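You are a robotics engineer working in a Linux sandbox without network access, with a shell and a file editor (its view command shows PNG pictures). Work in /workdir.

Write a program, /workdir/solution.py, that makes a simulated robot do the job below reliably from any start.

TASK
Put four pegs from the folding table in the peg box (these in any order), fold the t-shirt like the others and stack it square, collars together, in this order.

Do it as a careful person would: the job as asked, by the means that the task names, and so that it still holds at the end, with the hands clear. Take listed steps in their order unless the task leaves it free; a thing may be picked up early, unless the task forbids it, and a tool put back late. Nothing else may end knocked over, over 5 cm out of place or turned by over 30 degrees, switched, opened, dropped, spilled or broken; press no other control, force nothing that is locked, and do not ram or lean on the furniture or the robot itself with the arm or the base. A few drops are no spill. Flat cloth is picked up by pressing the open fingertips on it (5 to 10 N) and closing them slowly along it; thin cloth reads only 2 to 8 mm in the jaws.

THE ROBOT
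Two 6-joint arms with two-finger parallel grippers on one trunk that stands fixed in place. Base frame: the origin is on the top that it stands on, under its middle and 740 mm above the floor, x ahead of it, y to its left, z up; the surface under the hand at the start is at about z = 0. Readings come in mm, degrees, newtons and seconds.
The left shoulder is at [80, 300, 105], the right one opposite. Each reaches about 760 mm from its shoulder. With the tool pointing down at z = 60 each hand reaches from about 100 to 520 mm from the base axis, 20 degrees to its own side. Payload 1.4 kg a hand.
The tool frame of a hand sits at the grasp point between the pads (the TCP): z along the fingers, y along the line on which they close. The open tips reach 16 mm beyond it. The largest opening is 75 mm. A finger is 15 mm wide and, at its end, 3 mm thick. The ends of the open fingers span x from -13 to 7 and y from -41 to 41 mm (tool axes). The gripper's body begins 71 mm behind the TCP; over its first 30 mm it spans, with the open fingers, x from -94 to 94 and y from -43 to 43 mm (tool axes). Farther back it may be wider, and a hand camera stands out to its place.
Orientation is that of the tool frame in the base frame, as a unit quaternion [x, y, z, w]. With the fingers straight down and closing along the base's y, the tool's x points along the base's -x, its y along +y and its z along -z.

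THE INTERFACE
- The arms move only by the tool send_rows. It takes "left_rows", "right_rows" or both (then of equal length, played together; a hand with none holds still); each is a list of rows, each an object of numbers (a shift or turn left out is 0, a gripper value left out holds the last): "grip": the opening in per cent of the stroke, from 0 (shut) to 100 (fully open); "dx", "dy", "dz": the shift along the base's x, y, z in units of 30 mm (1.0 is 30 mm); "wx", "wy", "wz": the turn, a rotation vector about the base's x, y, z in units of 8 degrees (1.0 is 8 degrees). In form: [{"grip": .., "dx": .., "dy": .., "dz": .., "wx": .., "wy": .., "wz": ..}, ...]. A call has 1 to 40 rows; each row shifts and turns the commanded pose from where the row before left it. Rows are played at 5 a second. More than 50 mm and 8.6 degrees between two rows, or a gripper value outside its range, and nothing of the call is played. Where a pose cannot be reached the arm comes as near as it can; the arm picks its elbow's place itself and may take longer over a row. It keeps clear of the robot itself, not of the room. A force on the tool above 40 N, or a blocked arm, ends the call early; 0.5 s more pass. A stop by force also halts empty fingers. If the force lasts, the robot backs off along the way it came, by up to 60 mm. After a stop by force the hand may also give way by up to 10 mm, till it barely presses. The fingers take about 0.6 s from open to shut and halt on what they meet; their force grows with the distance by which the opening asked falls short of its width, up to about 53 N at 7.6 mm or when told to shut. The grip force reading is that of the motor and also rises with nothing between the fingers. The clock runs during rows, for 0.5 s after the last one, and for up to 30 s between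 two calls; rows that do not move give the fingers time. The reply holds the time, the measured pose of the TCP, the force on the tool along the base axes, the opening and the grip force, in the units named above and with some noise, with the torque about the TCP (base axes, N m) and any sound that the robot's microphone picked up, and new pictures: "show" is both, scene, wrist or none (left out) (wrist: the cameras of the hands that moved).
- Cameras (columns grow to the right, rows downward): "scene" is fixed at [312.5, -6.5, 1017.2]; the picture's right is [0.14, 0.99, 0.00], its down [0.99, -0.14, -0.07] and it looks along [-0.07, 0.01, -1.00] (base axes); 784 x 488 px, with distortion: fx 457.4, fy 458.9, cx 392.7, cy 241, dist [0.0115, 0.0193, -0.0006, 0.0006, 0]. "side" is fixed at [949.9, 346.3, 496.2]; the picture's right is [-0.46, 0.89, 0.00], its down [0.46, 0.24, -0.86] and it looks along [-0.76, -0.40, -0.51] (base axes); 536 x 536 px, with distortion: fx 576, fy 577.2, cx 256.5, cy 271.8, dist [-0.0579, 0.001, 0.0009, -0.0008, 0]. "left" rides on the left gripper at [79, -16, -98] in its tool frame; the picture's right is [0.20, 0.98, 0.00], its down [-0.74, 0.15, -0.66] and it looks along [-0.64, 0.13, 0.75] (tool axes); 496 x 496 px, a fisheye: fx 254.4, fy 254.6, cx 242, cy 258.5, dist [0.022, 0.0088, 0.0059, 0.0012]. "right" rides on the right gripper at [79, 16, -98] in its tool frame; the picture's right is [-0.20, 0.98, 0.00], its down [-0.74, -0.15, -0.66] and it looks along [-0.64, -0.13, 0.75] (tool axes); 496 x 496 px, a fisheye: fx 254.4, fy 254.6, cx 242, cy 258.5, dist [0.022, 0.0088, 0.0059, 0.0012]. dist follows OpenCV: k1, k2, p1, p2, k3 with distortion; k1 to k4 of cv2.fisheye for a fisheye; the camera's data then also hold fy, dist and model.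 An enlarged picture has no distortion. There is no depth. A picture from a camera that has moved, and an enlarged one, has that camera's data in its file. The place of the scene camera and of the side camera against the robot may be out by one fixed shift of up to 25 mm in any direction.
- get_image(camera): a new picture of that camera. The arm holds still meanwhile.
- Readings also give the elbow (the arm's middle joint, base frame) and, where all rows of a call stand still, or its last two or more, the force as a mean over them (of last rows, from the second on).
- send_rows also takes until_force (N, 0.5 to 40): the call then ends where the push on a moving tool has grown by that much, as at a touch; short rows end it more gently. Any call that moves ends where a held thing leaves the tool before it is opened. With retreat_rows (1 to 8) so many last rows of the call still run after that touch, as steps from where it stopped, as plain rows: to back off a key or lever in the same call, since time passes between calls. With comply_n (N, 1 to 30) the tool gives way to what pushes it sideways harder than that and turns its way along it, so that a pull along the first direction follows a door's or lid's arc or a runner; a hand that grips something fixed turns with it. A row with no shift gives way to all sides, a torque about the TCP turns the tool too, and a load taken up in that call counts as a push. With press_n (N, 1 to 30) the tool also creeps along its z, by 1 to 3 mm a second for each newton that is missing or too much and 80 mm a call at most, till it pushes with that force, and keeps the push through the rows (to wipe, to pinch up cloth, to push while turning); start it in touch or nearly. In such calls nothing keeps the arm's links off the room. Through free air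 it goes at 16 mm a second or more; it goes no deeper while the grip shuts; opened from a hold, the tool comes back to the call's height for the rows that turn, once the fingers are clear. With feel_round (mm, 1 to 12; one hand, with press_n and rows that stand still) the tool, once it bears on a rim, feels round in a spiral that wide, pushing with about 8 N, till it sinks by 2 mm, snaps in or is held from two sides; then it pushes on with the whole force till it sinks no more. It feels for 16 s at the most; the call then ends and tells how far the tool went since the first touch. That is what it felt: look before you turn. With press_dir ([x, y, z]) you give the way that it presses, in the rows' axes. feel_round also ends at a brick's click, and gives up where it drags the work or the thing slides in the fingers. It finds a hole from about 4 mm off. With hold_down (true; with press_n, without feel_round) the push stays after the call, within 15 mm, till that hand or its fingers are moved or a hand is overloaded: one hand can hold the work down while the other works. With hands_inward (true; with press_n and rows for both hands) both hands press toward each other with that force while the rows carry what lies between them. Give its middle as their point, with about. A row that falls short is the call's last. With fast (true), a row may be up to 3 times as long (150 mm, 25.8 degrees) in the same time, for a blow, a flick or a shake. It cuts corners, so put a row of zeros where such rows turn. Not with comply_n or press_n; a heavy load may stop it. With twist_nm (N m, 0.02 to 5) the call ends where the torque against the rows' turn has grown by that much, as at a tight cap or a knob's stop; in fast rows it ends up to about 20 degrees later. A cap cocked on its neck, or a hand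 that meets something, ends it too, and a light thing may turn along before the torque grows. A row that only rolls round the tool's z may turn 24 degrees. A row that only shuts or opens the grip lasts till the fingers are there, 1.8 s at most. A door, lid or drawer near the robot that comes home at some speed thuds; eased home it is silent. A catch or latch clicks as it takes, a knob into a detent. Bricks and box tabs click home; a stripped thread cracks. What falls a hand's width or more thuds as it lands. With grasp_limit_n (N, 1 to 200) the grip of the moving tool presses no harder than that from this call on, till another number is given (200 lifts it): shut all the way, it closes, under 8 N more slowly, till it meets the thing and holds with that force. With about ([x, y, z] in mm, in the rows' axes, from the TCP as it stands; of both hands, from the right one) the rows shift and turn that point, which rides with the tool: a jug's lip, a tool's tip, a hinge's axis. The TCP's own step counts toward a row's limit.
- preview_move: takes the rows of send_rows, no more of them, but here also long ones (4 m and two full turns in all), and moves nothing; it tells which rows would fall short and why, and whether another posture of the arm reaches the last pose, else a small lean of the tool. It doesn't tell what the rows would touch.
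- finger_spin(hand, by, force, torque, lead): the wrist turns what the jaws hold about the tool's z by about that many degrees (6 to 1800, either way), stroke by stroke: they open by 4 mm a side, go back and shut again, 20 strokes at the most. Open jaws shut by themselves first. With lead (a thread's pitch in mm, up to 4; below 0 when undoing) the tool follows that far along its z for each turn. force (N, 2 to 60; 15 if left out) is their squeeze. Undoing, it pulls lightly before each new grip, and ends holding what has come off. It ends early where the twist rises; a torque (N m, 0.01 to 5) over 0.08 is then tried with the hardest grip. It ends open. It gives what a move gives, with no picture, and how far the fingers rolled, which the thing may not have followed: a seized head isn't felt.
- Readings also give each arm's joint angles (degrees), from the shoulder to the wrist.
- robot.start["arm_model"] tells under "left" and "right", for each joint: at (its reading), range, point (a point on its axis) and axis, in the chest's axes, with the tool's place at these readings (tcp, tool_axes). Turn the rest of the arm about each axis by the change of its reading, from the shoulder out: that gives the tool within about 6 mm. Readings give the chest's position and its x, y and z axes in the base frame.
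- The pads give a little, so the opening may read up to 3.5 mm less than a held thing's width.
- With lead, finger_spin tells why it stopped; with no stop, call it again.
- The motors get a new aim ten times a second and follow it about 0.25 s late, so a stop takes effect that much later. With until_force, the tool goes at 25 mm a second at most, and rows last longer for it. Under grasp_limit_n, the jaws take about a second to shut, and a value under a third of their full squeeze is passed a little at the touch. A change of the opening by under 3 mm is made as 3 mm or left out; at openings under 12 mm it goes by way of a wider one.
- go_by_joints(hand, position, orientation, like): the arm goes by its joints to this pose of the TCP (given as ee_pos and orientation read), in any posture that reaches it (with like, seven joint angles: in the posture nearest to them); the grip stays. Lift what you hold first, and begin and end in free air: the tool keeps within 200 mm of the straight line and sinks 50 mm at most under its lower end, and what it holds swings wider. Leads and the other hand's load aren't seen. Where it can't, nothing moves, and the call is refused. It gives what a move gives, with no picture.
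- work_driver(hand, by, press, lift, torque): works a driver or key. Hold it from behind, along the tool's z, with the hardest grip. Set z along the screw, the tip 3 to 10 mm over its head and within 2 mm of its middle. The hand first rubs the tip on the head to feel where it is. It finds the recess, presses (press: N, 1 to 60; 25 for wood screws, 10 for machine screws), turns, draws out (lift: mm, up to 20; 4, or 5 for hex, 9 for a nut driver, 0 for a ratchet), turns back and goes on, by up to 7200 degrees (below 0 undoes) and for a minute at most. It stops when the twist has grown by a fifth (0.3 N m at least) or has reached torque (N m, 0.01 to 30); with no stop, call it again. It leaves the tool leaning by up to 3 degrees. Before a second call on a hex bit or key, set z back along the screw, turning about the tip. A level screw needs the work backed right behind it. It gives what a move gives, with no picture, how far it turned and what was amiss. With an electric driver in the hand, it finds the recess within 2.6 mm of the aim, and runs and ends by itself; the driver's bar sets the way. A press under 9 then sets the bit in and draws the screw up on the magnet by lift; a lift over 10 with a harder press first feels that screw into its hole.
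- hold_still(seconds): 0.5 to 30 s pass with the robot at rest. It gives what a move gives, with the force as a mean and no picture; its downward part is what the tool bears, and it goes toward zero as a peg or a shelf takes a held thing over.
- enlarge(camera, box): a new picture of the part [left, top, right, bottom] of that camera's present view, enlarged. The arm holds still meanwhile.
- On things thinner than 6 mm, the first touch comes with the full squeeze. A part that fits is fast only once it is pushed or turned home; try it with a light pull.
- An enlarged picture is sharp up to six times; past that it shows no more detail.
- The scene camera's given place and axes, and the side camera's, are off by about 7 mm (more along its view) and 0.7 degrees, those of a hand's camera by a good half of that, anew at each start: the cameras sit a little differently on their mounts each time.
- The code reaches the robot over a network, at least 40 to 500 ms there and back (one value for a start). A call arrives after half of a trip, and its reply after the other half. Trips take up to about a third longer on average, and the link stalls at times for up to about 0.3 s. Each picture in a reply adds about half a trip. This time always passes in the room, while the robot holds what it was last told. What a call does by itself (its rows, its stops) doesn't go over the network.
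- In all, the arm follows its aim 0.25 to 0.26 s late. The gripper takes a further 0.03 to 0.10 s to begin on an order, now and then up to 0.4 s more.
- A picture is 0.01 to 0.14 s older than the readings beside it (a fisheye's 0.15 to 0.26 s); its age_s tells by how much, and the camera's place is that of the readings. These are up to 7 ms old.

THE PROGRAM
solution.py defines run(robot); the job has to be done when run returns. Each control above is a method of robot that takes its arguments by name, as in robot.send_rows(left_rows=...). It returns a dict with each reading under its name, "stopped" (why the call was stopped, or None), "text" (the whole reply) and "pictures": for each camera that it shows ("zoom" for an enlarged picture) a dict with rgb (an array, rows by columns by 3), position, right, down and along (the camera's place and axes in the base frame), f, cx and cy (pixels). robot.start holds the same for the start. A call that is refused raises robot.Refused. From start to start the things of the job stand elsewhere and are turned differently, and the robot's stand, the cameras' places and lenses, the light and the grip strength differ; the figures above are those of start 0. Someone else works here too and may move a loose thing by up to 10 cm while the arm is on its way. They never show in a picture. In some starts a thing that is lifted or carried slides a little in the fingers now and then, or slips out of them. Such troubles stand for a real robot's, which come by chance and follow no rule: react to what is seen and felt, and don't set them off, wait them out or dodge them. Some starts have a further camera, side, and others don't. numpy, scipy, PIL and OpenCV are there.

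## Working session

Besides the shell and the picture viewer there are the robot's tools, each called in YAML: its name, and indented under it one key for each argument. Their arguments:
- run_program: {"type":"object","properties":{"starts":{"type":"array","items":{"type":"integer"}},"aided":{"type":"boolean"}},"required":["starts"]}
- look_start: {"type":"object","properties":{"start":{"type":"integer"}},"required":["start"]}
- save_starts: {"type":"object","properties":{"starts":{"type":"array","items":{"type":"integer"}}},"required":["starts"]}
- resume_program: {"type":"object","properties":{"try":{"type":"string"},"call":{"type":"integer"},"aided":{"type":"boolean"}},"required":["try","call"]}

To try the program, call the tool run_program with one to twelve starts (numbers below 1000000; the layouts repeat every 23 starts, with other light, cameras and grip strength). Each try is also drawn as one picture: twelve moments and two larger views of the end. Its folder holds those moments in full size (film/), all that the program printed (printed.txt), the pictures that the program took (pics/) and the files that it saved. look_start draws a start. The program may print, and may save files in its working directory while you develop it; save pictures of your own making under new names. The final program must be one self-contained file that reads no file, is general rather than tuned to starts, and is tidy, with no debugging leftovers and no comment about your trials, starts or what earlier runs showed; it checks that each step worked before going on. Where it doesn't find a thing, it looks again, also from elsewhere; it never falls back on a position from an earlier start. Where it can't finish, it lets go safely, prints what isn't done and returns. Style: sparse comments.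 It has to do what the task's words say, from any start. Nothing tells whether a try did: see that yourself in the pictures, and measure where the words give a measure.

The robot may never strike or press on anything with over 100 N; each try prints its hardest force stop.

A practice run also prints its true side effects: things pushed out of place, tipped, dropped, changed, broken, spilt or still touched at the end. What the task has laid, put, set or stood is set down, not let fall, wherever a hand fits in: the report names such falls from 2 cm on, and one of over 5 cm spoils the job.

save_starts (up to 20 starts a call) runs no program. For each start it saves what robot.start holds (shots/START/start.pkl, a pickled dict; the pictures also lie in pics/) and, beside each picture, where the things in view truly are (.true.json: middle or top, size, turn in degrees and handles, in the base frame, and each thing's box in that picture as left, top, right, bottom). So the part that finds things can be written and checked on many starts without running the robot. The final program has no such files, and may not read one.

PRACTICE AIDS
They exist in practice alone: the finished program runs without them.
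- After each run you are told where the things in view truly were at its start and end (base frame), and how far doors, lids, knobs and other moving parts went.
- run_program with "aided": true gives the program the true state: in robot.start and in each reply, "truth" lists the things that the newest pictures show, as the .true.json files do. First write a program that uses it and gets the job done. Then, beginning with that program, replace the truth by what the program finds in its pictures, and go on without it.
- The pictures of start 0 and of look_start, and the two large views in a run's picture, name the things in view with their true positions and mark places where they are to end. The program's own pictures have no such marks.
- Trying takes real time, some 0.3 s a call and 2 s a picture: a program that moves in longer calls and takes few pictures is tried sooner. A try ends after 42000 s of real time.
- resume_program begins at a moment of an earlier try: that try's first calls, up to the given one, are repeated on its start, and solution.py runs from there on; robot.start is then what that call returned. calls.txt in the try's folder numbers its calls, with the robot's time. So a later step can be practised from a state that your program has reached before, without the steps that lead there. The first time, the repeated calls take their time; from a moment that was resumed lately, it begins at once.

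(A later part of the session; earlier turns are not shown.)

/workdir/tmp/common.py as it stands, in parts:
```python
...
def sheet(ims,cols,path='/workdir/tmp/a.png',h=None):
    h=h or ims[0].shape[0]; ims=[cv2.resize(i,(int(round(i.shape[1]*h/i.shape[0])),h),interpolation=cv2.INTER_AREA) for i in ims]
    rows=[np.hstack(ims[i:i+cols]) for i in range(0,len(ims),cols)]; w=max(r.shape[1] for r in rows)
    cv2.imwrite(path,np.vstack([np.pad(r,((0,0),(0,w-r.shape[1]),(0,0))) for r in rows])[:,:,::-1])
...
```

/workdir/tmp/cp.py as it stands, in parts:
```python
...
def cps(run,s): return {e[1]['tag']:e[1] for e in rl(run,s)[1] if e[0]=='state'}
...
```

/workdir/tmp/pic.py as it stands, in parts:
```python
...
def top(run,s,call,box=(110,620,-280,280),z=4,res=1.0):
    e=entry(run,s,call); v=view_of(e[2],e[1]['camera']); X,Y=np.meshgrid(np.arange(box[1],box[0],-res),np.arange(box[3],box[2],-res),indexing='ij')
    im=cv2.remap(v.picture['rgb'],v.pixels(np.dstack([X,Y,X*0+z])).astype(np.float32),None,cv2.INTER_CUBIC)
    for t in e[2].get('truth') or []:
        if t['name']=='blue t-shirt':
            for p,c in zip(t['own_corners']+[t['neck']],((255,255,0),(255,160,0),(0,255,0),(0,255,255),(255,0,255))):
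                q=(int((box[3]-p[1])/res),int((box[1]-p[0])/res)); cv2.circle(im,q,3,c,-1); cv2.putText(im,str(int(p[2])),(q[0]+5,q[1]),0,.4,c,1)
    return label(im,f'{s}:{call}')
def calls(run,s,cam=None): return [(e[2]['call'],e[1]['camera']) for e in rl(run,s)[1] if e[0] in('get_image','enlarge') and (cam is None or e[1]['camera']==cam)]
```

```bash
cd /workdir; cat src/h_fold.py src/j_stack.py src/exp11.py src/devlog.py
```

```text
class Folder(Cloth):
    """Folds the spread shirt like those on the pile: both sides in, then the collar over onto the hem."""

    def __init__(self, bench):
        super().__init__(bench)
        self.size = np.array(bench.pile[2:]) + (3, 4)
        self.patience = 2

    def expect(self, excess, what):
        """Gives up a fold that is beyond a limit; after a few such, only one that is far beyond it."""
        note('expect', what, excess)  # dev
        if excess > (0 if self.patience > 0 else 15):
            self.patience -= 1
            raise Spoilt(what)

    def insist(self, step):
        """Repeats a step for as long as its pinch comes up empty and the shirt stays as it was."""
        for _ in range(3):
            with contextlib.suppress(Missed):
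                return step()
        raise Spoilt('the cloth could not be pinched')

    def turn_over(self, options, line, insides, thickness, sweep):
        """Carries a flap across a fold line, given as a frame that heads the way the flap goes."""
        def creep(hand, w):
            return (JAW / 2 - 2) * closing_way(w, insides[hand])

        def arc(hand, w):
            s, u = line.of(w[:2] + creep(hand, w))
            path = [waypoint(line(s * math.cos(a) - thickness * a / math.pi, u),
                             w[2] + (14 - 0.62 * s) * math.sin(a) + (thickness + 4) * a / math.pi, w[3], w[4:])
                    for a in np.radians((30, 65, 100, 135, 160, 180))]
            end = self.rig.arms[hand].within(path[-1])
            return path[:-1] + [raised(end, thickness + 4 + tip_drop(end, 26))]

        paths = self.choose(options, arc)
        if paths is None:
            self.miss('the flap is out of reach')
        self.pinch(paths, {h: creep(h, path[1]) for h, path in paths.items()})
        self.carry({h: path[2:] for h, path in paths.items()}, [130, 190, 190, 190, 150, 90], rest=1)
        note('turned', {h: self.rig.pos(h) - p[-1][:3] for h, p in paths.items()})  # dev
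        self.let_go(paths, dict.fromkeys(paths, sweep * line.axes[0]), 20 + sweep)

    def fold_side(self, mask, hem, hand, offsets):
        """Folds a side in along the line that lies so far from the middle at the hem and at the sleeve."""
        side, rim = SIDE[hand], outline(mask)
        s, u = hem.of(rim).T * [[1], [side]]
        sleeve = rim[np.argmax(np.where(s > 240, u - 0.15 * np.abs(s - 345), -999))]
        into, inset = inward(mask, sleeve), 17 + 4 * self.misses
        corner = hem(s[(u > 90) & (u < 125)].min() + 17, side * (np.percentile(u[(s < 110) & (u > 120)], 70) - inset))
        ends = hem([(20, side * offsets[0]), (345, side * offsets[1])])
        line = Frame(ends[0], heading(ends[1] - ends[0]) - 90 * side)
        options = {hand: self.pinches(hand, sleeve + (inset + 2) * into, line.head, 0.6),
                   OTHER[hand]: self.pinches(OTHER[hand], corner, line.head, 0.6)}
        self.turn_over(options, line, {hand: into, OTHER[hand]: way(hem.head - 45 * side)}, 6, 9)

    def fold_sides(self):
        half = self.size[1] / 2
        offsets = half + np.array([-11.0, 2.0])
        mask, hem = self.spread()
        pattern = hem.of(outline(mask))[::3]
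        self.insist(lambda: self.fold_side(mask, hem, 'left', offsets))

        def second():
            mask = self.see()
            fit = register(mask, hem, pattern[(pattern[:, 0] > 40) & (pattern[:, 1] < 50)])
            off = edges(mask, fit, (110, 170, 230, 290, 350))[0] - half - (-6, -3, -1, 0, -2)
            note('left folded', fit, off)  # dev
            self.expect(max(np.abs(off).max() - 20, fit.of(GRID[mask])[:, 1].max() - half - 24), 'the left side is not folded straight')
            self.fold_side(mask, fit, 'right', offsets - 0.6 * np.clip([off[:2].mean(), off[2:].mean()], -14, 14))

        self.insist(second)
        return hem.head

    def end_pinches(self, mask, frame, turn, inset, offset, height=0.0):
        """Pinches for both corners of the far end of a strip or a packet."""
        s, u = frame.of(outline(mask)).T
        middle, options = np.mean(np.percentile(u[s > s.max() - 130], (3, 97))), {}
        for hand in HANDS:
            across = middle + offset * SIDE[hand]
            end = s[np.abs(u - across - 8 * SIDE[hand]) < 6].max(initial=s.max() - 50)
            options[hand] = self.pinches(hand, frame(end - inset - 4 * self.misses, across), frame.head + turn * SIDE[hand], 1.2, height)
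        return options

    def fold_collar(self, head):
        mask = self.see()
        centre, yaw, long, _ = measure_packet(mask)
        head += wrap(yaw - head, 180)
        strip = Frame(centre + long / 2 * way(head), head)
        left, right = edges(mask, strip, (-320, -260, -200, -140, -80))
        note('strip', strip, long, left, right)  # dev
        self.expect(max(np.abs(left - right - self.size[1])[2:].max() - 22, np.ptp(strip.of(GRID[mask])[:, 1]) - self.size[1] - 32,
                        abs(long - SHIRT_LENGTH + 6) - 35), 'the sides are not folded straight')
        line = Frame(strip(-self.size[0] - 19, 0), head + 180)
        self.turn_over(self.end_pinches(mask, strip, 45, 14, 72), line, {h: way(head - 135 * SIDE[h]) for h in HANDS}, 12, 25)
        return head

    def untidiness(self, packet):
        return max(np.abs(packet.size - self.size).max() - 20, packet.bulge - 15, 100 * (0.88 - packet.fill))

    def fold(self):
        """Returns the folded shirt's mask and the heading of its fold."""
        head = self.fold_sides()
        head = self.insist(lambda: self.fold_collar(head))
        mask = self.see(8.0)
        self.expect(self.untidiness(Packet(mask, head)) - 10, 'the collar is not folded over straight')
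        return mask, head


class Stacker(Folder):
    """Brings the folded shirt onto the pile."""

    def __init__(self, bench):
        super().__init__(bench)
        self.pile = Pile(bench)

    def clear_space(self):
        """Pushes the pile aside where it leaves too little room to spread the shirt."""
        pile = self.pile
        pile.locate()
        pile.home = pile.rest = pile.frame
        options = []
        for shift in (0, 50, 75, 100, 125):
            centre = pile.home.origin + (0, math.copysign(shift, pile.home.origin[1]))
            if shift == 0 or pile.room(np.array(complex(*centre)), np.array(pile.home.head)) > 12:
                options.append((self.choose_frame((centre, *self.bench.pile[1:]))[0] + 120 * (shift > 0) + shift, shift, centre))
        _, shift, centre = min(options)
        if shift:
            pile.rest = Frame(centre, pile.home.head)
            pile.note_cloth(grown(self.see(20.0), 4))
            pile.slide_to(pile.rest)
            pile.rest = pile.frame
        self.frame = self.choose_frame(self.bench.pile)[1]

    def set_down(self, hand):
        """With the pile in the working space, the shirt is left as a heap next to the trunk."""
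        if self.pile.lies_at(self.pile.rest):
            return super().set_down(hand)
        here = self.rig.aim[hand]
        self.rig.move({hand: [raised(here, max(here[2], 130)), self.over(hand, (here[:2] + self.frame(100, 0)) / 2, 450),
                              self.over(hand, self.frame(100, 0), 520), self.over(hand, self.frame(100, 0), 70)]}, 260)
        self.let_go([hand])

    def station(self, hand, w, source, goal, s, z):
        """The waypoint that has a hand's fingertips, which pinched at w by a source frame, at s and z by a goal frame."""
        arm, turn = self.rig.arms[hand], goal.head - source.head
        fit = arm.within(waypoint(goal(s, source.of(w[:2])[1]), z + 8, w[3] + turn, rot_z(turn)[:2, :2] @ w[4:]))
        return arm.within(raised(fit - np.r_[10 * attitude(fit)[:2, 2], 0, 0, 0, 0], z + tip_drop(fit, 4)))

    def transfer(self, mask, packet, goal):
        """Hangs the packet from its fold, lowers its collar end before the pile and draws it onto the top."""
        source, long = packet.frame, packet.size[0]
        base, half = self.bench.ground(source.origin), self.pile.length / 2

        def creep(w):
            return 14 * closing_way(w, -source.axes[0])

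        def course(hand, w):
            held = w + np.r_[creep(w) + 15 * attitude(w)[:2, 2], 0, 0, 0, 0]
            s = source.of(held[:2])[0]
            stations = [(source, s, base + 40), (source, s - 30, base + 155), (source, s - 60, base + long + 40),
                        (goal, -half - 20, PILE_TOP + long), (goal, -half - 15, PILE_TOP + long - 40),
                        (goal, -10, PILE_TOP + 90), (goal, s - 25, PILE_TOP + 30), (goal, s, PILE_TOP + 10)]
            return [self.station(hand, held, source, *station) for station in stations]

        paths = self.choose(self.end_pinches(mask, source, 0, 16, 64, base), course)
        if paths is None:
            self.miss('the pile is out of reach')
        self.pinch(paths, {h: creep(path[1]) for h, path in paths.items()})
        self.carry({h: path[2:6] for h, path in paths.items()}, [130, 200, 220, 200])
        snap(self)  # dev
        self.carry({h: path[6:] for h, path in paths.items()}, [120, 170, 150, 90], rest=1)
        note('laid', {h: self.rig.pos(h) - p[-1][:3] for h, p in paths.items()})  # dev
        self.let_go(paths, dict.fromkeys(paths, 9 * goal.axes[0]))

    def misfit(self, packet):
        """How far the packet's edges lie from the pile's, at the worst corner."""
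        corners = self.pile.frame.of(rectangle(packet.frame.origin, packet.frame.head, *packet.size))
        return np.abs(corners - rectangle(np.zeros(2), 0, self.pile.length, self.pile.width)).max()

    def lay_on_pile(self, head):
        """Lays the packet on the pile, and again for as long as that may make it squarer."""
        pile, lead = self.pile, np.array([8.0, 0.0])

        def fetch():
            mask = self.see(8.0)
            self.transfer(mask, Packet(mask, head), Frame(pile.frame(lead), pile.frame.head))

        self.insist(fetch)
        for attempt in range(3):
            mask = self.see(PILE_TOP + 6)
            packet = Packet(mask, pile.frame.head)
            excess = max(self.untidiness(packet), self.misfit(packet) - 20)
            note('on pile', pile.frame.of(packet.frame.origin), packet.frame.head - pile.frame.head, self.untidiness(packet), self.misfit(packet))  # dev
            record(self, 'on pile')  # dev
            if excess < 2 * attempt or excess > 45 or attempt == 2:
                break
            lead -= 0.7 * np.clip(pile.frame.of(packet.frame.origin), -18, 18)
            self.insist(lambda: self.transfer(mask, packet, Frame(pile.frame(lead), pile.frame.head)))
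        self.expect(excess - 6, 'the t-shirt does not lie square on the pile')
        pile.load()

    def make_room(self):
        """Takes a spoilt shirt off the pile and pushes the pile away, so that the shirt can be spread again."""
        pile = self.pile
        for _ in range(4):
            mask = self.see(20.0)
            lying_on = grown(mask, -14) & filled(rectangle(pile.frame.origin, pile.frame.head, pile.length, pile.width))
            if lying_on.sum() < 20:
                break
            spot = min(GRID[lying_on], key=lambda p: dist(p, pile.frame.origin))
            for hand in sorted(HANDS, key=lambda h: self.rig.arms[h].span(spot)):
                paths = self.choose({hand: self.pinches(hand, spot, pile.frame.head, 0.1)})
                if paths:
                    with contextlib.suppress(Spoilt):
                        self.pinch(paths)
                        self.set_down(hand)
                    break
        pile.note_cloth(grown(mask, 4))
        pile.locate()
        pile.slide_to(pile.rest)
        pile.rest = pile.frame

    def stack(self):
        pile = self.pile
        self.clear_space()
        for _ in range(7):
            try:
                mask, head = self.fold()
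                pile.note_cloth(grown(mask, 4))
                pile.locate()
                if pile.slide(pile.out_of_reach) > 40:
                    raise Failed('the pile could not be brought within reach')
                return self.lay_on_pile(head)
            except Spoilt:
                note('SPOILT', repr(__import__('sys').exc_info()[1]))  # dev
                if not pile.lies_at(pile.rest):
                    self.make_room()
        raise Failed('the t-shirt could not be folded and stacked neatly')

_wrap(Cloth,'open_further',before=_limit(58))
_wrap(Stacker,'clear_space',lambda c,r:checkpoint(c,'heap'))
_wrap(Stacker,'transfer',lambda c,r:c.rig.peek(c.pile.frame.origin,160))
def run(robot):
    _T0[0]=time.time()
    try:
        rig=Rig(robot); B=Bench(rig); B.survey()
        try: B.stow_pegs()
        except Failed as e: note('FAILED',e); print(e)
        B.clear_box()
        c=Stacker(B); P=c.pile; ok=True; c.patience=0
        c.hem_turn=(45,90)[int(robot.start['left_ee_pos'][2]*10)%2]; note('VARIANT',c.hem_turn)
        try: c.stack()
        except Failed as e: note('FAILED',e); print(e); ok=False
        try: P.go_home()
        except Failed as e: note('FAILED',e); print(e)
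        if ok:
            B.restore_box(); record(c,'final',P.frame.origin); checkpoint(c,'final')
        B.look(); note('END',time.time()-_T0[0])
    except Exception as e:
        import traceback; note(traceback.format_exc()); print(repr(e)[:100])
    finally: dump(robot)


import pickle, time
_LOG = []
_F = []
def _fmt(x):
    if isinstance(x, np.ndarray): return np.round(x, 1).tolist()
    if isinstance(x, (float, np.floating)): return round(float(x), 2)
    if isinstance(x, (list, tuple)): return [_fmt(y) for y in x]
    if isinstance(x, Frame): return _fmt([x.origin, x.head])
    if isinstance(x, dict): return {k: _fmt(y) for k, y in x.items()}
    return x
def note(*a):
    if not _F: _F.append(open('log.txt', 'w'))
    print(*(['mask'] if a[0] == 'mask' else [_fmt(x) for x in a]), file=_F[0], flush=True)
    if not str(a[0]).startswith('  #'): _LOG.append(('note', tuple(repr(x) if isinstance(x, (Exception, Frame)) else x for x in a), {}))
_call = Rig.call
_N = [0]
def _logged(self, name, **kw):
    t = time.time()
    r = _call(self, name, **kw)
    _N[0] += 1
    notes = [l[:170] for l in r['text'].split('\n') if not l.startswith(('left_', 'right_', 'chest', 'time', 'left joints', 'right joints', 'taken', 'stops so far'))]
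    hands = [h for h in HANDS if h + '_rows' in kw and h + '_ee_pos' in r]
    st = ' '.join(f"{h[0]}{np.round(self.pos(h)).astype(int).tolist()} w{r[h+'_width']} F{np.round(r[h+'_ft_force']).astype(int).tolist()}" for h in hands)
    n = len(kw[hands[0] + '_rows']) if hands else kw.get('camera', '')
    note(f"  #{_N[0]} t={r.get('time')} +{time.time()-t:.0f}s {name} {n} {st}", *notes)
    for x in r.get('truth') or []:
        if x['name'] == 'blue t-shirt' and name != 'preview_move' and r.get('pictures'): note('  # shirt', np.array(x['own_corners']).astype(int).tolist(), x['neck'], x['lies_open'])
    _LOG.append((name, kw, dict(r, call=_N[0], errors={h: self.arms[h].errors.copy() for h in HANDS}, scene_error=self.scene_error.copy(), aim={h: self.aim[h].copy() for h in HANDS},
                 reading={h: self.reading(h) for h in HANDS}, widths={h: self.width(h) for h in HANDS})))
    return r
Rig.call = _logged
def dump(robot):
    for e in _LOG:
        if e[0] in('get_image','enlarge'):
            e[2]['pictures']={k:dict(p,rgb=cv2.imencode('.jpg',np.ascontiguousarray(p['rgb']),[cv2.IMWRITE_JPEG_QUALITY,95,cv2.IMWRITE_JPEG_SAMPLING_FACTOR,cv2.IMWRITE_JPEG_SAMPLING_FACTOR_444])[1].tobytes()) for k,p in e[2]['pictures'].items()}
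    L=[(e[0],{},e[2]) if e[0]=='preview_move' else e for e in _LOG]
    with open('log.pkl', 'wb') as f: pickle.dump((robot.start, L), f)

def truth_now():
    T={}
    for e in _LOG[::-1]:
        if e[0] in('get_image','enlarge'):
            for t in e[2].get('truth') or []: T.setdefault(t['name'],t)
            break
    return T
def record(c,tag,p=None,radius=150):
    if p is not None: c.rig.peek(np.array(p,float),radius)
    note('TRUTH',tag,_N[0],[(n[:10],t['centre'],t.get('yaw')) for n,t in truth_now().items() if 'shirt' in n])
def snap(c):
    if 'side' in c.rig.robot.start['pictures']: c.rig.call('get_image',camera='side')
def checkpoint(c,tag):
    B=c.bench; rig=c.rig
    _LOG.append(('state',dict(tag=tag,call=_N[0],errors={h:rig.arms[h].errors for h in HANDS},scene_error=rig.scene_error,homes=rig.homes,limits=B.limits,pile=B.pile,box=B.box,box_home=B.box_home,
        home=(c.pile.home.origin,c.pile.home.head),rest=(c.pile.rest.origin,c.pile.rest.head),frame=(c.frame.origin,c.frame.head),stage=c.stage,held=c.held,aim=dict(rig.aim),sent=dict(rig.sent)),{}))
    note('CHECKPOINT',tag,_N[0],round(time.time()-_T0[0]))
_T0=[time.time()]
def _wrap(cls,name,after=None,before=None):
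    f=getattr(cls,name)
    def g(self,*a,**k):
        if before: before(self)
        r=f(self,*a,**k)
        if after: after(self,r)
        return r
    setattr(cls,name,g)
def _limit(minutes):
    def check(c):
        if time.time()-_T0[0]>minutes*60: raise Failed('time')
    return check
_wrap(Cloth,'spread',lambda c,r:checkpoint(c,'spread'))
_wrap(Folder,'fold_sides',lambda c,r:checkpoint(c,'strip'))
_wrap(Folder,'fold',lambda c,r:(checkpoint(c,'packet'),record(c,'packet')))
_wrap(Stacker,'lay_on_pile',lambda c,r:checkpoint(c,'stacked'),lambda c:checkpoint(c,'slid'))
_wrap(Pile,'locate',lambda P,r:note('TRUTH pile',P.frame,[(n[7],t['centre'],t['yaw']-90) for n,t in truth_now().items() if 'folded' in n]))
```

```bash
cd /workdir; cat src/i_pile.py; cat tmp/common.py tmp/pic.py tmp/cp.py
```

```text
def spin(deg):
    return np.exp(1j * np.radians(deg))


def level(z):
    """Complex numbers as points of the table."""
    return np.stack([np.real(z), np.imag(z)], -1)


def fingertip(arm, p, yaw, lean):
    """The waypoint that has the shut fingertips skim the table at p; a far-reaching arm is soft and has to bear down."""
    w = waypoint(p, 0, yaw, lean)
    w[:3] = at(p - 14 * attitude(w)[:2, 2], np.interp(arm.span(p), (300, 480, 660), (8, 2, -15)) + tip_drop(w, 0))
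    return w


class Pile:
    """The pile of folded shirts, which a fingertip pushes into reach of both hands and back. Its frame heads for the fold."""

    def __init__(self, bench):
        self.bench, self.rig = bench, bench.rig
        centre, collar, self.length, self.width = bench.pile
        self.home = self.rest = self.frame = Frame(centre, wrap(collar + 180))
        self.top, self.bias = PILE_TOP, np.zeros(3)
        self.note_cloth(np.zeros(GRID.shape[:2], bool))
        self.sides, self.slants, self.turns, self.lengths, backs, asides = np.array(list(self.strokes())).T
        self.contacts = spin(self.sides) * (1j * asides - backs)

    def strokes(self):
        """Pushes on a side that move the pile along an arc: the slanted force's lever sets the bend."""
        for side, slant, bend, length in itertools.product((0, 90, 180, 270), (0, -9, 9), (0, -0.15, 0.15, -0.3, 0.3), (25, 55, 95, 145)):
            back = (self.width if side % 180 else self.length) / 2 - 1
            aside = -(math.radians(bend) * 72 ** 2 + back * way(slant)[1]) / way(slant)[0]
            if abs(aside) < 62:
                yield side, slant, bend * length, length, back, aside

    def note_cloth(self, mask):
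        self.cloth, self.free = mask, depth_in(self.bench.table & ~mask)

    def mask(self, view):
        table = self.bench.table
        mask = pile_mask(view, table)[0]
        if self.top == PILE_TOP:
            return mask
        blue = shirt_mask(view, table, PILE_TOP + 4)
        return blue | mask if (grown(blue, 6) & mask).any() and (mask & ~grown(blue, 60)).sum() < 50 else blue

    def locate(self, before=None):
        """Measures where the pile lies, given where it is expected and where it was."""
        loaded, known = self.top > PILE_TOP, [self.frame, before or self.frame]
        spots = [known[0].origin, known[1].origin, self.home.origin]
        view = self.bench.look()
        for radius in (150, 200, 170, 220, 170, 220, 0):
            mask = self.mask(view) if view else None
            if view and mask.sum() > 6000 and (grown(mask, 6) & ~view.plan(PILE_TOP)[1]).sum() < 60:
                centre, yaw, length, width = measure_packet(mask)
                note('pile at', centre, yaw, length, width, self.frame)  # dev
                if dist((length, width), (self.length, self.width)) < (60 if loaded else 18):
                    guess = min(known, key=lambda frame: dist(frame.origin, centre)).head
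                    head = guess + wrap(yaw - guess, 90 if loaded else 180) - self.bias[2]
                    self.frame = Frame(Frame(centre, head)(-self.bias[:2]), head)
                    self.bench.pile = self.frame.origin, head + 180, self.length, self.width
                    return
            if radius:
                spots = [GRID[mask].mean(0)] + spots if view and mask.sum() > 2500 else spots
                view = self.rig.peek(spots[0], radius)
                spots = spots[1:] + spots[:1]
        raise Failed('the pile was lost from sight')

    def load(self):
        """Notes how the outline has changed with the shirt on top."""
        frame, self.top = self.frame, PILE_TOP + 22
        self.note_cloth(np.zeros_like(self.cloth))
        self.locate()
        self.frame, self.bias = frame, np.r_[frame.of(self.frame.origin), self.frame.head - frame.head]

    def room(self, centre, head):
        """How far the pile stays off the table's edge and the cloth, at poses with complex centres."""
        ring = along(rectangle(np.zeros(2), 0, self.length, self.width)[[0, 1, 2, 3, 0]], 55) @ (1, 1j)
        return sample(self.free, level(centre[..., None] + spin(head)[..., None] * ring)).min(-1)

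    def pushed(self, centre, head, share=1.0):
        """The poses to which a share of each stroke leads."""
        turns = share * self.turns
        return centre + share * self.lengths * spin(head + self.sides + self.slants + turns / 2), head + turns

    def strain(self, centre, head):
        """How far each stroke's contact lies beyond what each arm reaches with ease."""
        tip, ahead = centre + spin(head) * self.contacts, spin(head + self.sides)
        reaches = (735, 720, 690, 660, 620, 580, 470, 380) if self.top == PILE_TOP else (735, 715, 680, 635, 570, 490, 420, 360)
        strains = []
        for arm in self.rig.arms.values():
            out = tip - complex(*arm.base)
            reach = np.interp(np.abs(np.angle(ahead / out, deg=True)), (60, 75, 90, 105, 120, 135, 150, 180), reaches)
            strains.append(np.max([np.abs(out) - reach, 200 - np.abs(out), 230 - np.abs(tip), -5 * (62 + arm.side * np.angle(out, deg=True)),
                                   2 * (70 - arm.off_fence(level(tip - 60 * ahead)))], 0))
        return np.array(strains)

    def plan(self, excesses):
        """The strokes that begin the best series of pushes to a pose where no excess is left, the best first."""
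        centre, head, spent = np.array([[complex(*self.frame.origin)]]), np.array([[self.frame.head]]), np.zeros((1, 1))
        first = np.arange(len(self.sides))[None]
        ratings = np.full(first.size, np.inf)

        def lack(*pose):
            return 1.5 * np.maximum(np.array(excesses(*pose)) + 14, 0).sum(0)

        idle = lack(centre, head).item()
        for _ in range(6):
            end = self.pushed(centre, head)
            strain = np.maximum(self.strain(centre, head), self.strain(*end)).min(0)
            landing = sample(self.free, level(centre + spin(head) * (self.contacts - 36 * spin(self.sides))))
            spent = spent + 10 + 0.02 * self.lengths + 0.08 * (np.abs(self.turns) + np.abs(self.slants)) + np.interp(strain, (-30, 0, 30, 300), (0, 4, 60, 9000))
            spent = spent + 3 * np.maximum(10 - np.minimum(self.room(*end), self.room(*self.pushed(centre, head, 0.5))), 0) + np.maximum(15 - landing, 0)
            total = (spent + lack(*end)).ravel()
            first = np.broadcast_to(first, spent.shape).ravel()
            np.minimum.at(ratings, first, total)
            order = np.argsort(total)[:6000]
            cells = np.c_[level(end[0].ravel()[order]) // 22, end[1].ravel()[order] // 9]
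            kept = order[np.sort(np.unique(cells, axis=0, return_index=True)[1])[:150]]
            centre, head, spent, first = (values.ravel()[kept, None] for values in (*end, spent, first))
        note('plan', np.sort(ratings)[:3])  # dev
        return [stroke for stroke in np.argsort(ratings)[:25] if ratings[stroke] < idle + 8]

    def clearance(self, hand, w, frame):
        """How far the gripper stays off the table, the cloth on it and the pile."""
        points = self.rig.arms[hand].shell(raised(w, tip_drop(w, 0)))
        beside = (np.abs(frame.of(points[:, :2])) - (self.length / 2 - 6, self.width / 2 - 6)).max(1)
        return min((points[:, 2] - 2 - 20 * sample(self.cloth, points)).min(), np.maximum(beside, points[:, 2] - self.top - 3).min())

    def pushers(self, hand, contacts, frames):
        """(cost, hand, path) of the ways to lead the fingertips through contacts, which head the way of the push."""
        arm = self.rig.arms[hand]
        for ahead, roll in itertools.product((8, 22, 35), range(-120, 121, 30)):
            path = []
            for contact in contacts:
                az = arm.radial(contact.origin)
                ways = (fingertip(arm, contact.origin, az + roll, ahead * contact.axes[0] + extra * way(az)) for extra in sorted(range(-30, 70, 5), key=abs))
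                path += itertools.islice((w for w in ways if arm.margin(w) > 3.5), 1)
            room = min(self.clearance(hand, *pair) for pair in zip(path, frames)) if len(path) == len(contacts) else -99
            if room > -2:
                lean = max(math.hypot(*w[4:]) for w in path)
                yield 0.5 * lean + 14 * (ahead < 20) - 3 * min(room, 10) + 0.02 * abs(roll) + 3 * max(0, 8 - arm.room(arm.sweep(path))), hand, path

    def push(self, stroke):
        """Makes a stroke with a fingertip on the bottom shirt; returns whether an arm can."""
        rig, start = self.rig, (complex(*self.frame.origin), self.frame.head)
        shares, gaps = np.array([(0, 0, 0.33, 0.67, 1, 1), (36, 10, 0, 0, 0, 20)])
        slips = 0.012 * self.slants[stroke] * self.lengths[stroke] * shares
        frames = [Frame(level(centres[stroke]), heads[stroke]) for centres, heads in (self.pushed(*start, share) for share in shares)]
        contacts = [Frame(f(level(self.contacts[stroke] + offset * spin(self.sides[stroke]))), f.head + self.sides[stroke])
                    for f, offset in zip(frames, 1j * slips - gaps)]
        able = [hand for hand, strain in zip(HANDS, self.strain(*start)[:, stroke]) if strain < 40]
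        for _, hand, path in sorted((o for h in able for o in self.pushers(h, contacts, frames)), key=lambda o: o[0])[:6:2]:
            if rig.can_follow({hand: [raised(path[0], 110)] + path}):
                note('push', hand, self.sides[stroke], self.slants[stroke], self.turns[stroke], self.lengths[stroke], self.frame, frames[-1], path[1], path[-2])  # dev
                rig.park([OTHER[hand]])
                rig.travel({hand: raised(path[0], 110)}, opening=0)
                rig.move({hand: [raised(path[0], 50), path[0]]}, speed=[170, 80], rest=1)
                note('floor', rig.pos(hand)[2] - tip_drop(path[0], 0))  # dev
                landed = rig.pos(hand)[2] < tip_drop(path[0], 0) + 15
                if landed and (rig.move({hand: path[1:-1]}, speed=[70, 100, 100, 100], rest=1)
                               or rig.move({hand: [rig.here(hand, rig.pos(hand)[2] + 5), raised(path[-2], path[-2][2] + 7)]}, speed=70, rest=1)):
                    self.frame = frames[-1]
                note('pushed', rig.pos(hand) - rig.aim[hand][:3], rig.pos(hand)[2] - tip_drop(path[-2], 0))  # dev
                back = rig.here(hand, shift=path[-1][:2] - path[-2][:2])
                rig.move({hand: [raised(back, back[2] + 15), raised(back, 150)]}, speed=[100, 230])
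                return True
        return False

    def slide(self, excesses):
        """Pushes the pile till none of the excesses of its pose is above zero. Returns the largest that is left."""
        for pushes in itertools.count():
            before = self.frame
            left = np.max(excesses(np.array([complex(*before.origin)]), np.array([before.head])))
            note('left', left)  # dev
            if left < 2.5 * max(0, pushes - 3) or pushes == 12 or not any(map(self.push, self.plan(excesses))):
                return left
            self.locate(before)

    def slide_to(self, goal):
        return self.slide(lambda centre, head: [np.abs(centre - complex(*goal.origin)) - 20, 2 * (np.abs(head - goal.head) - 11)])

    def lies_at(self, goal):
        return dist(self.frame.origin, goal.origin) < 40 and abs(self.frame.head - goal.head) < 22

    def go_home(self):
        if self.frame is not self.home:
            self.locate()
            self.slide_to(self.home)
        if not self.lies_at(self.home):
            raise Failed('the pile is not back in its place')

    def out_of_reach(self, centre, head):
        """By how much a pose of the pile keeps both hands from laying a shirt on it."""
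        excesses = [24 - self.room(centre, head), 3 * (np.abs(head + 12) - 34)]
        for hand, arm in self.rig.arms.items():
            fold, collar = (np.abs(centre + spin(head) * complex(s, 64 * SIDE[hand]) - complex(*arm.base))
                            for s in (self.length / 2 - 15, -self.length / 2 - 20))
            excesses += [fold - 615, collar - 580, 255 - collar]
        return excesses
import pickle,cv2,numpy as np,json
def load(s): return pickle.load(open(f'/workdir/shots/{s}/start.pkl','rb'))
def truth(s,c='scene'): return json.load(open(f'/workdir/shots/{s}/pics/000_{c}.true.json'))['things']
def project(cam,P):
    P=np.asarray(P,float); d=P-np.asarray(cam['position'])
    x=d@np.asarray(cam['right']); y=d@np.asarray(cam['down']); z=d@np.asarray(cam['along'])
    k=cam.get('dist'); fy=cam.get('fy',cam['f'])
    if cam.get('model')=='fisheye':
        r=np.hypot(x,y)+1e-9; t=np.arctan2(r,z); t2=t*t
        s=t*(1+t2*(k[0]+t2*(k[1]+t2*(k[2]+t2*k[3]))))/r; a=x*s; b=y*s
    else:
        z=np.maximum(z,1e-3); a=x/z; b=y/z
        if k is not None:
            r2=np.minimum(a*a+b*b,2); g=1+r2*(k[0]+r2*(k[1]+r2*k[4]))
            a,b=a*g+2*k[2]*a*b+k[3]*(r2+2*a*a), b*g+k[2]*(r2+2*b*b)+2*k[3]*a*b
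    return np.stack([cam['f']*a+cam['cx'],fy*b+cam['cy']],-1)
def top(cam,z=0,x0=-100,x1=1000,y0=-700,y1=700,res=2.):
    xs=np.arange(x1,x0,-res); ys=np.arange(y1,y0,-res)
    X,Y=np.meshgrid(xs,ys,indexing='ij'); uv=project(cam,np.stack([X,Y,np.full_like(X,z)],-1)).astype(np.float32)
    return cv2.remap(cam['rgb'],uv[...,0],uv[...,1],cv2.INTER_LINEAR)
class _Lazy(dict):
    def __getitem__(self,k):
        v=dict.__getitem__(self,k)
        return cv2.imdecode(np.frombuffer(v,np.uint8),1) if isinstance(v,bytes) else v
def runlog(run,s):
    st,L=pickle.load(open(f'/workdir/runs/{run}_start{s}/log.pkl','rb'))
    for e in L:
        if e[0] in('get_image','enlarge'): e[2]['pictures']={k:_Lazy(p) for k,p in e[2]['pictures'].items()}
    return st,L
def sheet(ims,cols,path='/workdir/tmp/a.png',h=None):
    h=h or ims[0].shape[0]; ims=[cv2.resize(i,(int(round(i.shape[1]*h/i.shape[0])),h),interpolation=cv2.INTER_AREA) for i in ims]
    rows=[np.hstack(ims[i:i+cols]) for i in range(0,len(ims),cols)]; w=max(r.shape[1] for r in rows)
    cv2.imwrite(path,np.vstack([np.pad(r,((0,0),(0,w-r.shape[1]),(0,0))) for r in rows])[:,:,::-1])
def label(im,t):
    im=np.ascontiguousarray(im).copy(); cv2.putText(im,str(t),(4,18),0,0.6,(255,255,0),2); return im
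import os
for _f in ('a','b'):
    if os.path.exists(f'/workdir/tmp/{_f}.png'): os.remove(f'/workdir/tmp/{_f}.png')
from lib import *
from v2 import view_of
import functools
@functools.lru_cache(4)
def rl(run,s): return runlog(run,s)
def entry(run,s,call): return next(e for e in rl(run,s)[1] if e[0]!='note' and e[2].get('call')==call)
def raw(run,s,call):
    e=entry(run,s,call); return label(next(iter(e[2]['pictures'].values()))['rgb'],f'{s}:{call}')
def top(run,s,call,box=(110,620,-280,280),z=4,res=1.0):
    e=entry(run,s,call); v=view_of(e[2],e[1]['camera']); X,Y=np.meshgrid(np.arange(box[1],box[0],-res),np.arange(box[3],box[2],-res),indexing='ij')
    im=cv2.remap(v.picture['rgb'],v.pixels(np.dstack([X,Y,X*0+z])).astype(np.float32),None,cv2.INTER_CUBIC)
    for t in e[2].get('truth') or []:
        if t['name']=='blue t-shirt':
            for p,c in zip(t['own_corners']+[t['neck']],((255,255,0),(255,160,0),(0,255,0),(0,255,255),(255,0,255))):
                q=(int((box[3]-p[1])/res),int((box[1]-p[0])/res)); cv2.circle(im,q,3,c,-1); cv2.putText(im,str(int(p[2])),(q[0]+5,q[1]),0,.4,c,1)
    return label(im,f'{s}:{call}')
def calls(run,s,cam=None): return [(e[2]['call'],e[1]['camera']) for e in rl(run,s)[1] if e[0] in('get_image','enlarge') and (cam is None or e[1]['camera']==cam)]
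from pic import *
def cps(run,s): return {e[1]['tag']:e[1] for e in rl(run,s)[1] if e[0]=='state'}
def after(run,s,call,n=1): return [c for c,cam in calls(run,s) if c>call][:n]
```

```bash
cd /workdir; for s in 69 70 71 72 73 75 76 77 82 87 88 90; do echo "== $s: $(grep -c '^  #[0-9]' runs/018_start$s/log.txt) calls"; grep -E '^(VARIANT|CHECKPOINT|stage|open|spoilt|SPOILT|FAILED|END|expect|on pile)' runs/018_start$s/log.txt | sed -E 's/^stage //; s/ False//; s/ True/*/; s/CHECKPOINT/CP/; s/^open (\[[^]]*\]).*/\1/; s/expect the /x:/; s/ is not folded( over)? straight//; s/ are not folded straight//' | tr '\n' '|' | cut -c1-900; echo; done
```

```text
== 69: 227 calls
VARIANT 90|CP heap 178 919|heap|line|diagonal|sleeves|spoilt the cloth slipped or the arm was stopped|rough|FAILED time|END 3811.62|

== 70: 320 calls
VARIANT 45|CP heap 108 812|heap|line|diagonal|sleeves|hem|[6.4, -37.5, 18.0]|hem|[6.5, -2.5, 15.7]|CP spread 164 3761|x:left side -12.44|CP strip 180 4191|x:sides -17.13|x:collar -15.39|CP packet 193 4553|CP slid 223 4733|on pile [-2.1, 0.5] -3.38 23.29 30.65|on pile [-4.5, 0.0] -0.5 43.01 34.49|SPOILT Spoilt('the cloth slipped or the arm was stopped')|heap*|FAILED time|END 6471.41|

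== 71: 152 calls
VARIANT 90|CP heap 109 931|heap|line|diagonal*|line*|diagonal|FAILED time|END 3585.2|

== 72: 187 calls
VARIANT 45|CP heap 126 819|heap|line|diagonal|sleeves|line|spoilt the cloth slipped or the arm was stopped|rough|FAILED time|END 3996.9|

== 73: 341 calls
VARIANT 90|CP heap 106 1011|heap|line|diagonal*|hem|[15.1, 34.2, -0.1]|hem|[6.5, 5.6, -2.4]|CP spread 175 3692|x:left side -12.52|CP strip 191 4144|x:sides -16.46|x:collar -12.41|CP packet 202 4478|CP slid 251 4824|on pile [1.3, 7.7] -2.15 5.51 26.8|on pile [-6.2, 0.0] 0.72 0.02 14.58|x:t-shirt does not lie square on the pile -5.98|CP stacked 288 5733|CP final 339 6458|END 6471.24|

== 75: 281 calls
VARIANT 90|CP heap 157 1564|heap|line|diagonal|sleeves|FAILED time|FAILED the pile is not back in its place|END 4107.7|

== 76: 169 calls
VARIANT 45|CP heap 114 871|heap|line|diagonal|sleeves|hem|[12.8, 45.5, -2.3]|line|FAILED time|END 4052.3|

== 77: 383 calls
VARIANT 45|CP heap 106 839|heap|line|diagonal|sleeves*|hem|[8.1, -34.3, 27.5]|hem|[8.9, 8.8, 3.8]|CP spread 172 4080|x:left side -10.64|CP strip 189 4492|x:sides -9.16|x:collar -16.06|CP packet 202 4776|CP slid 280 5409|on pile [-3.2, 4.0] -1.55 25.72 31.87|on pile [-0.6, 3.9] 3.43 7.42 25.95|on pile [-0.7, 0.9] 0.82 10.7 10.72|x:t-shirt does not lie square on the pile 4.7|CP stacked 334 6743|FAILED the pile is not back in its place|CP final 381 7327|END 7337.13|

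== 82: 269 calls
VARIANT 90|CP heap 160 1025|heap|line|diagonal|sleeves|hem|[10.4, -23.5, 4.3]|CP spread 205 3767|x:left side -12.93|CP strip 219 4178|x:sides -12.98|x:collar -15.38|CP packet 230 4499|FAILED the pile was lost from sight|FAILED the pile was lost from sight|END 4801.61|

== 87: 179 calls
VARIANT 90|CP heap 118 927|heap|line|diagonal|sleeves|hem|[7.9, 3.9, -1.0]|CP spread 163 3623|x:left side 85.56|SPOILT Spoilt('the left side')|heap|FAILED time|END 4095.53|

== 88: 371 calls
VARIANT 90|CP heap 134 851|heap|line|diagonal|hem|[4.8, 18.4, 1.4]|hem|[6.1, 15.9, 0.7]|CP spread 190 3645|x:left side -15.91|CP strip 205 4113|x:sides -6.95|x:collar -16.77|CP packet 215 4437|CP slid 258 4735|on pile [-5.7, 5.5] -1.0 4.11 20.49|on pile [1.8, -2.6] -0.08 2.25 14.94|on pile [-6.5, -2.2] 3.5 8.51 21.0|x:t-shirt does not lie square on the pile 2.51|CP stacked 299 5974|CP final 369 6763|END 6773.42|

== 90: 199 calls
VARIANT 90|CP heap 126 1006|heap|line|diagonal|sleeves|hem|[7.1, 11.4, -2.9]|CP spread 171 3505|x:left side 124.53|SPOILT Spoilt('the left side')|heap|FAILED time|END 3878.61|
```

```bash
cd /workdir; for s in 87 90; do echo == $s; awk '/^CHECKPOINT spread/{f=1} f' runs/018_start$s/log.txt | grep -v '# shirt' | cut -c1-260 | head -24; done
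```

```text
== 87
CHECKPOINT spread 163 3623
try 21.09 [16.89, 4.2]
  #164 t=None +12s preview_move   every row is in reach
pinch {'left': [421.2, 209.7, 17.1, -1.3, 24.0, -0.6], 'right': [110.7, 142.7, 16.0, -1.3, 0.0, 0.0]}
  #165 t=345.7 +12s send_rows 16 r[110, 139, 59] w35.3 F[0, 4, 3]
  #166 t=348.4 +8s send_rows 10 l[421, 209, 70] w34.8 F[2, -1, 4]
  #167 t=350.1 +32s send_rows 5 l[428, 208, 19] w34.8 F[-1, 0, 5] r[110, 140, 26] w35.4 F[1, 6, 13]
lacking 0 {'left': 0.0, 'right': 0.0} {'left': [6.5, -1.7, 2.4], 'right': [-0.3, -3.2, 9.8]}
  #168 t=352.4 +81s send_rows 5 l[430, 197, 19] w2.9 F[-2, 3, 6] r[110, 135, 26] w4.4 F[1, 1, 10]
  #169 t=355.9 +133s send_rows 14 l[415, -36, 30] w2.9 F[0, 1, 1] r[109, 47, 31] w4.3 F[2, 5, 8]
turned {'left': [-0.4, 1.6, 3.3], 'right': [0.9, 3.5, 5.0]}
  #170 t=357.7 +44s send_rows 5 l[417, -44, 71] w25.9 F[-3, 4, -2] r[107, 33, 52] w26.3 F[0, -1, -2] left hand out of reach, approached as far as the arm can: row 5 (row 5: the arm would meet the other arm; short by 12.0 mm and 0.0 degrees) right hand out of r
  #171 t=358.9 +26s send_rows 15 l[417, -45, 72] w25.9 F[-1, 1, -1] left hand out of reach, approached as far as the arm can: row 1 (row 1: the arm would meet the other arm; short by 13.0 mm and 0.0 degrees)
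  #172 t=360.1 +24s send_rows 15 l[417, -45, 72] w25.9 F[-1, 1, 0] left hand out of reach, approached as far as the arm can: row 1 (row 1: the arm would meet the other arm; short by 12.0 mm and 0.0 degrees)
  #173 t=361.7 +35s send_rows 15 l[323, 40, 147] w25.9 F[-5, 6, -4] left hand out of reach, approached as far as the arm can: row 3 (row 3: the arm would meet the other arm; short by 26.0 mm and 1.0 degrees)
  #174 t=363.1 +32s send_rows 15 l[340, 76, 152] w25.9 F[1, -3, 4] r[131, 22, 88] w26.3 F[-3, -4, -3] left hand out of reach, approached as far as the arm can: row 2 (row 2: the arm would meet the other arm; short by 23.0 mm and 3.0 degrees) right hand out of 
  #175 t=364.3 +7s send_rows 15 l[340, 76, 152] w25.9 F[0, 0, 0] r[130, 22, 88] w26.3 F[1, 0, 0] left hand out of reach, approached as far as the arm can: row 2 (row 2: the arm would meet the other arm; short by 51.0 mm and 6.0 degrees) right hand out of reach
  #176 t=None +3s enlarge scene  1.25 times; it has an f, cx and cy of its own
mask
left folded [[87.4, 7.2], -3.92] [-105.6, -4.1, -16.7, -27.6, -2.8]
expect the left side is not folded straight 85.56
SPOILT Spoilt('the left side is not folded straight')
  #177 t=368.9 +12s send_rows 15 l[112, 588, 198] w25.9 F[0, -1, -1] r[111, -594, 199] w26.3 F[2, -1, 2]
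  #178 t=None +3s enlarge scene  1.25 times; it has an f, cx and cy of its own
== 90
CHECKPOINT spread 171 3505
try 21.38 [17.32, 4.06]
  #172 t=None +8s preview_move   every row is in reach
pinch {'left': [460.0, 157.2, 17.1, -0.7, 24.0, -0.3], 'right': [194.6, 135.9, 16.0, -0.7, 0.0, 0.0]}
  #173 t=327.4 +12s send_rows 16 l[459, 157, 74] w34.9 F[3, -1, 2] r[193, 134, 69] w35.2 F[0, 3, 1] the right forearm leant on something, up to 8 N
  #174 t=329.0 +20s send_rows 5 l[466, 155, 19] w34.9 F[1, -1, 5] r[194, 136, 18] w35.2 F[3, 7, 9]
lacking 0 {'left': 0.0, 'right': 0.0} {'left': [6.3, -2.1, 2.2], 'right': [-0.4, 0.0, 1.8]}
  #175 t=331.1 +65s send_rows 5 l[468, 144, 19] w4.5 F[0, 2, 5] r[195, 127, 18] w4.2 F[2, 3, 7]
  #176 t=334.2 +100s send_rows 12 l[458, 9, 32] w4.5 F[1, -1, 2] r[193, 36, 26] w4.2 F[1, 3, 2]
turned {'left': [-0.7, 1.7, 4.9], 'right': [-0.3, 0.5, 0.4]}
  #177 t=335.9 +45s send_rows 5 l[458, 1, 80] w26.6 F[2, -2, -2] r[193, 25, 78] w26.2 F[-1, -3, -3]
  #178 t=337.3 +9s send_rows 17 l[460, 1, 127] w26.6 F[2, -2, 3] r[194, 24, 81] w26.2 F[-1, -1, -1] left hand out of reach, approached as far as the arm can: row 2 (row 2: the arm would meet the other arm; short by 12.0 mm and 0.0 degrees) right hand out of re
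  #179 t=338.8 +4s send_rows 17 l[462, 6, 129] w26.6 F[0, 1, 1] r[196, 18, 85] w26.2 F[0, 0, -1] left hand out of reach, approached as far as the arm can: row 2 (row 2: the arm would meet the other arm; short by 12.0 mm and 0.0 degrees) right hand out of reach
  #180 t=340.3 +4s send_rows 15 r[248, -45, 95] w26.2 F[-6, 3, -1] right hand out of reach, approached as far as the arm can: row 3 (row 3: the arm would meet the other arm; short by 53.0 mm and 5.0 degrees)
  #181 t=341.4 +4s send_rows 16 l[467, 5, 136] w26.6 F[-4, 5, -6] r[259, -51, 94] w26.2 F[-1, 0, -1] left hand out of reach, approached as far as the arm can: row 1 (row 1: the arm would meet the other arm; short by 7.0 mm and 0.0 degrees) right hand out of re
  #182 t=342.5 +4s send_rows 16 l[467, 5, 136] w26.6 F[-1, 1, -2] r[259, -51, 94] w26.2 F[-1, 1, -1] left hand out of reach, approached as far as the arm can: row 1 (row 1: the arm would meet the other arm; short by 13.0 mm and 0.0 degrees)
  #183 t=None +2s enlarge scene  1.60 times; it has an f, cx and cy of its own
mask
left folded [[170.6, 0.6], -3.98] [-144.5, -29.1, -3.5, -47.8, -29.6]
expect the left side is not folded straight 124.53
SPOILT Spoilt('the left side is not folded straight')
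  #184 t=344.2 +4s send_rows 16 l[461, 1, 138] w26.6 F[2, 1, 1] r[256, -55, 107] w26.2 F[-5, -2, -5] right hand out of reach, approached as far as the arm can: row 1 (row 1: the arm would meet the other arm; short by 35.0 mm and 0.0 degrees)
  #185 t=345.4 +3s send_rows 13 r[256, -55, 107] w26.2 F[-4, -1, -5] right hand out of reach, approached as far as the arm can: row 1 (row 1: the arm would meet the other arm; short by 42.0 mm and 3.0 degrees)
  #186 t=346.4 +3s send_rows 13 r[256, -55, 107] w26.2 F[-4, -2, -5] right hand out of reach, approached as far as the arm can: row 1 (row 1: the arm would meet the other arm; short by 44.0 mm and 3.0 degrees)
```

```bash
cd /workdir/tmp; cat > v18a.py <<'E'
from cp import *
ims=[]
for s in (87,90,82):
    c=cps('018',s)['spread']['call']
    cs=[k for k,cam in calls('018',s) if k>=c][:2]
    for k in cs: ims.append(top('018',s,k,(60,660,-330,330),4,1.5))
sheet([ims[0],ims[2],ims[4],ims[1],ims[3],ims[5]],3)
E
python3 v18a.py
```

```text
(no output)
```

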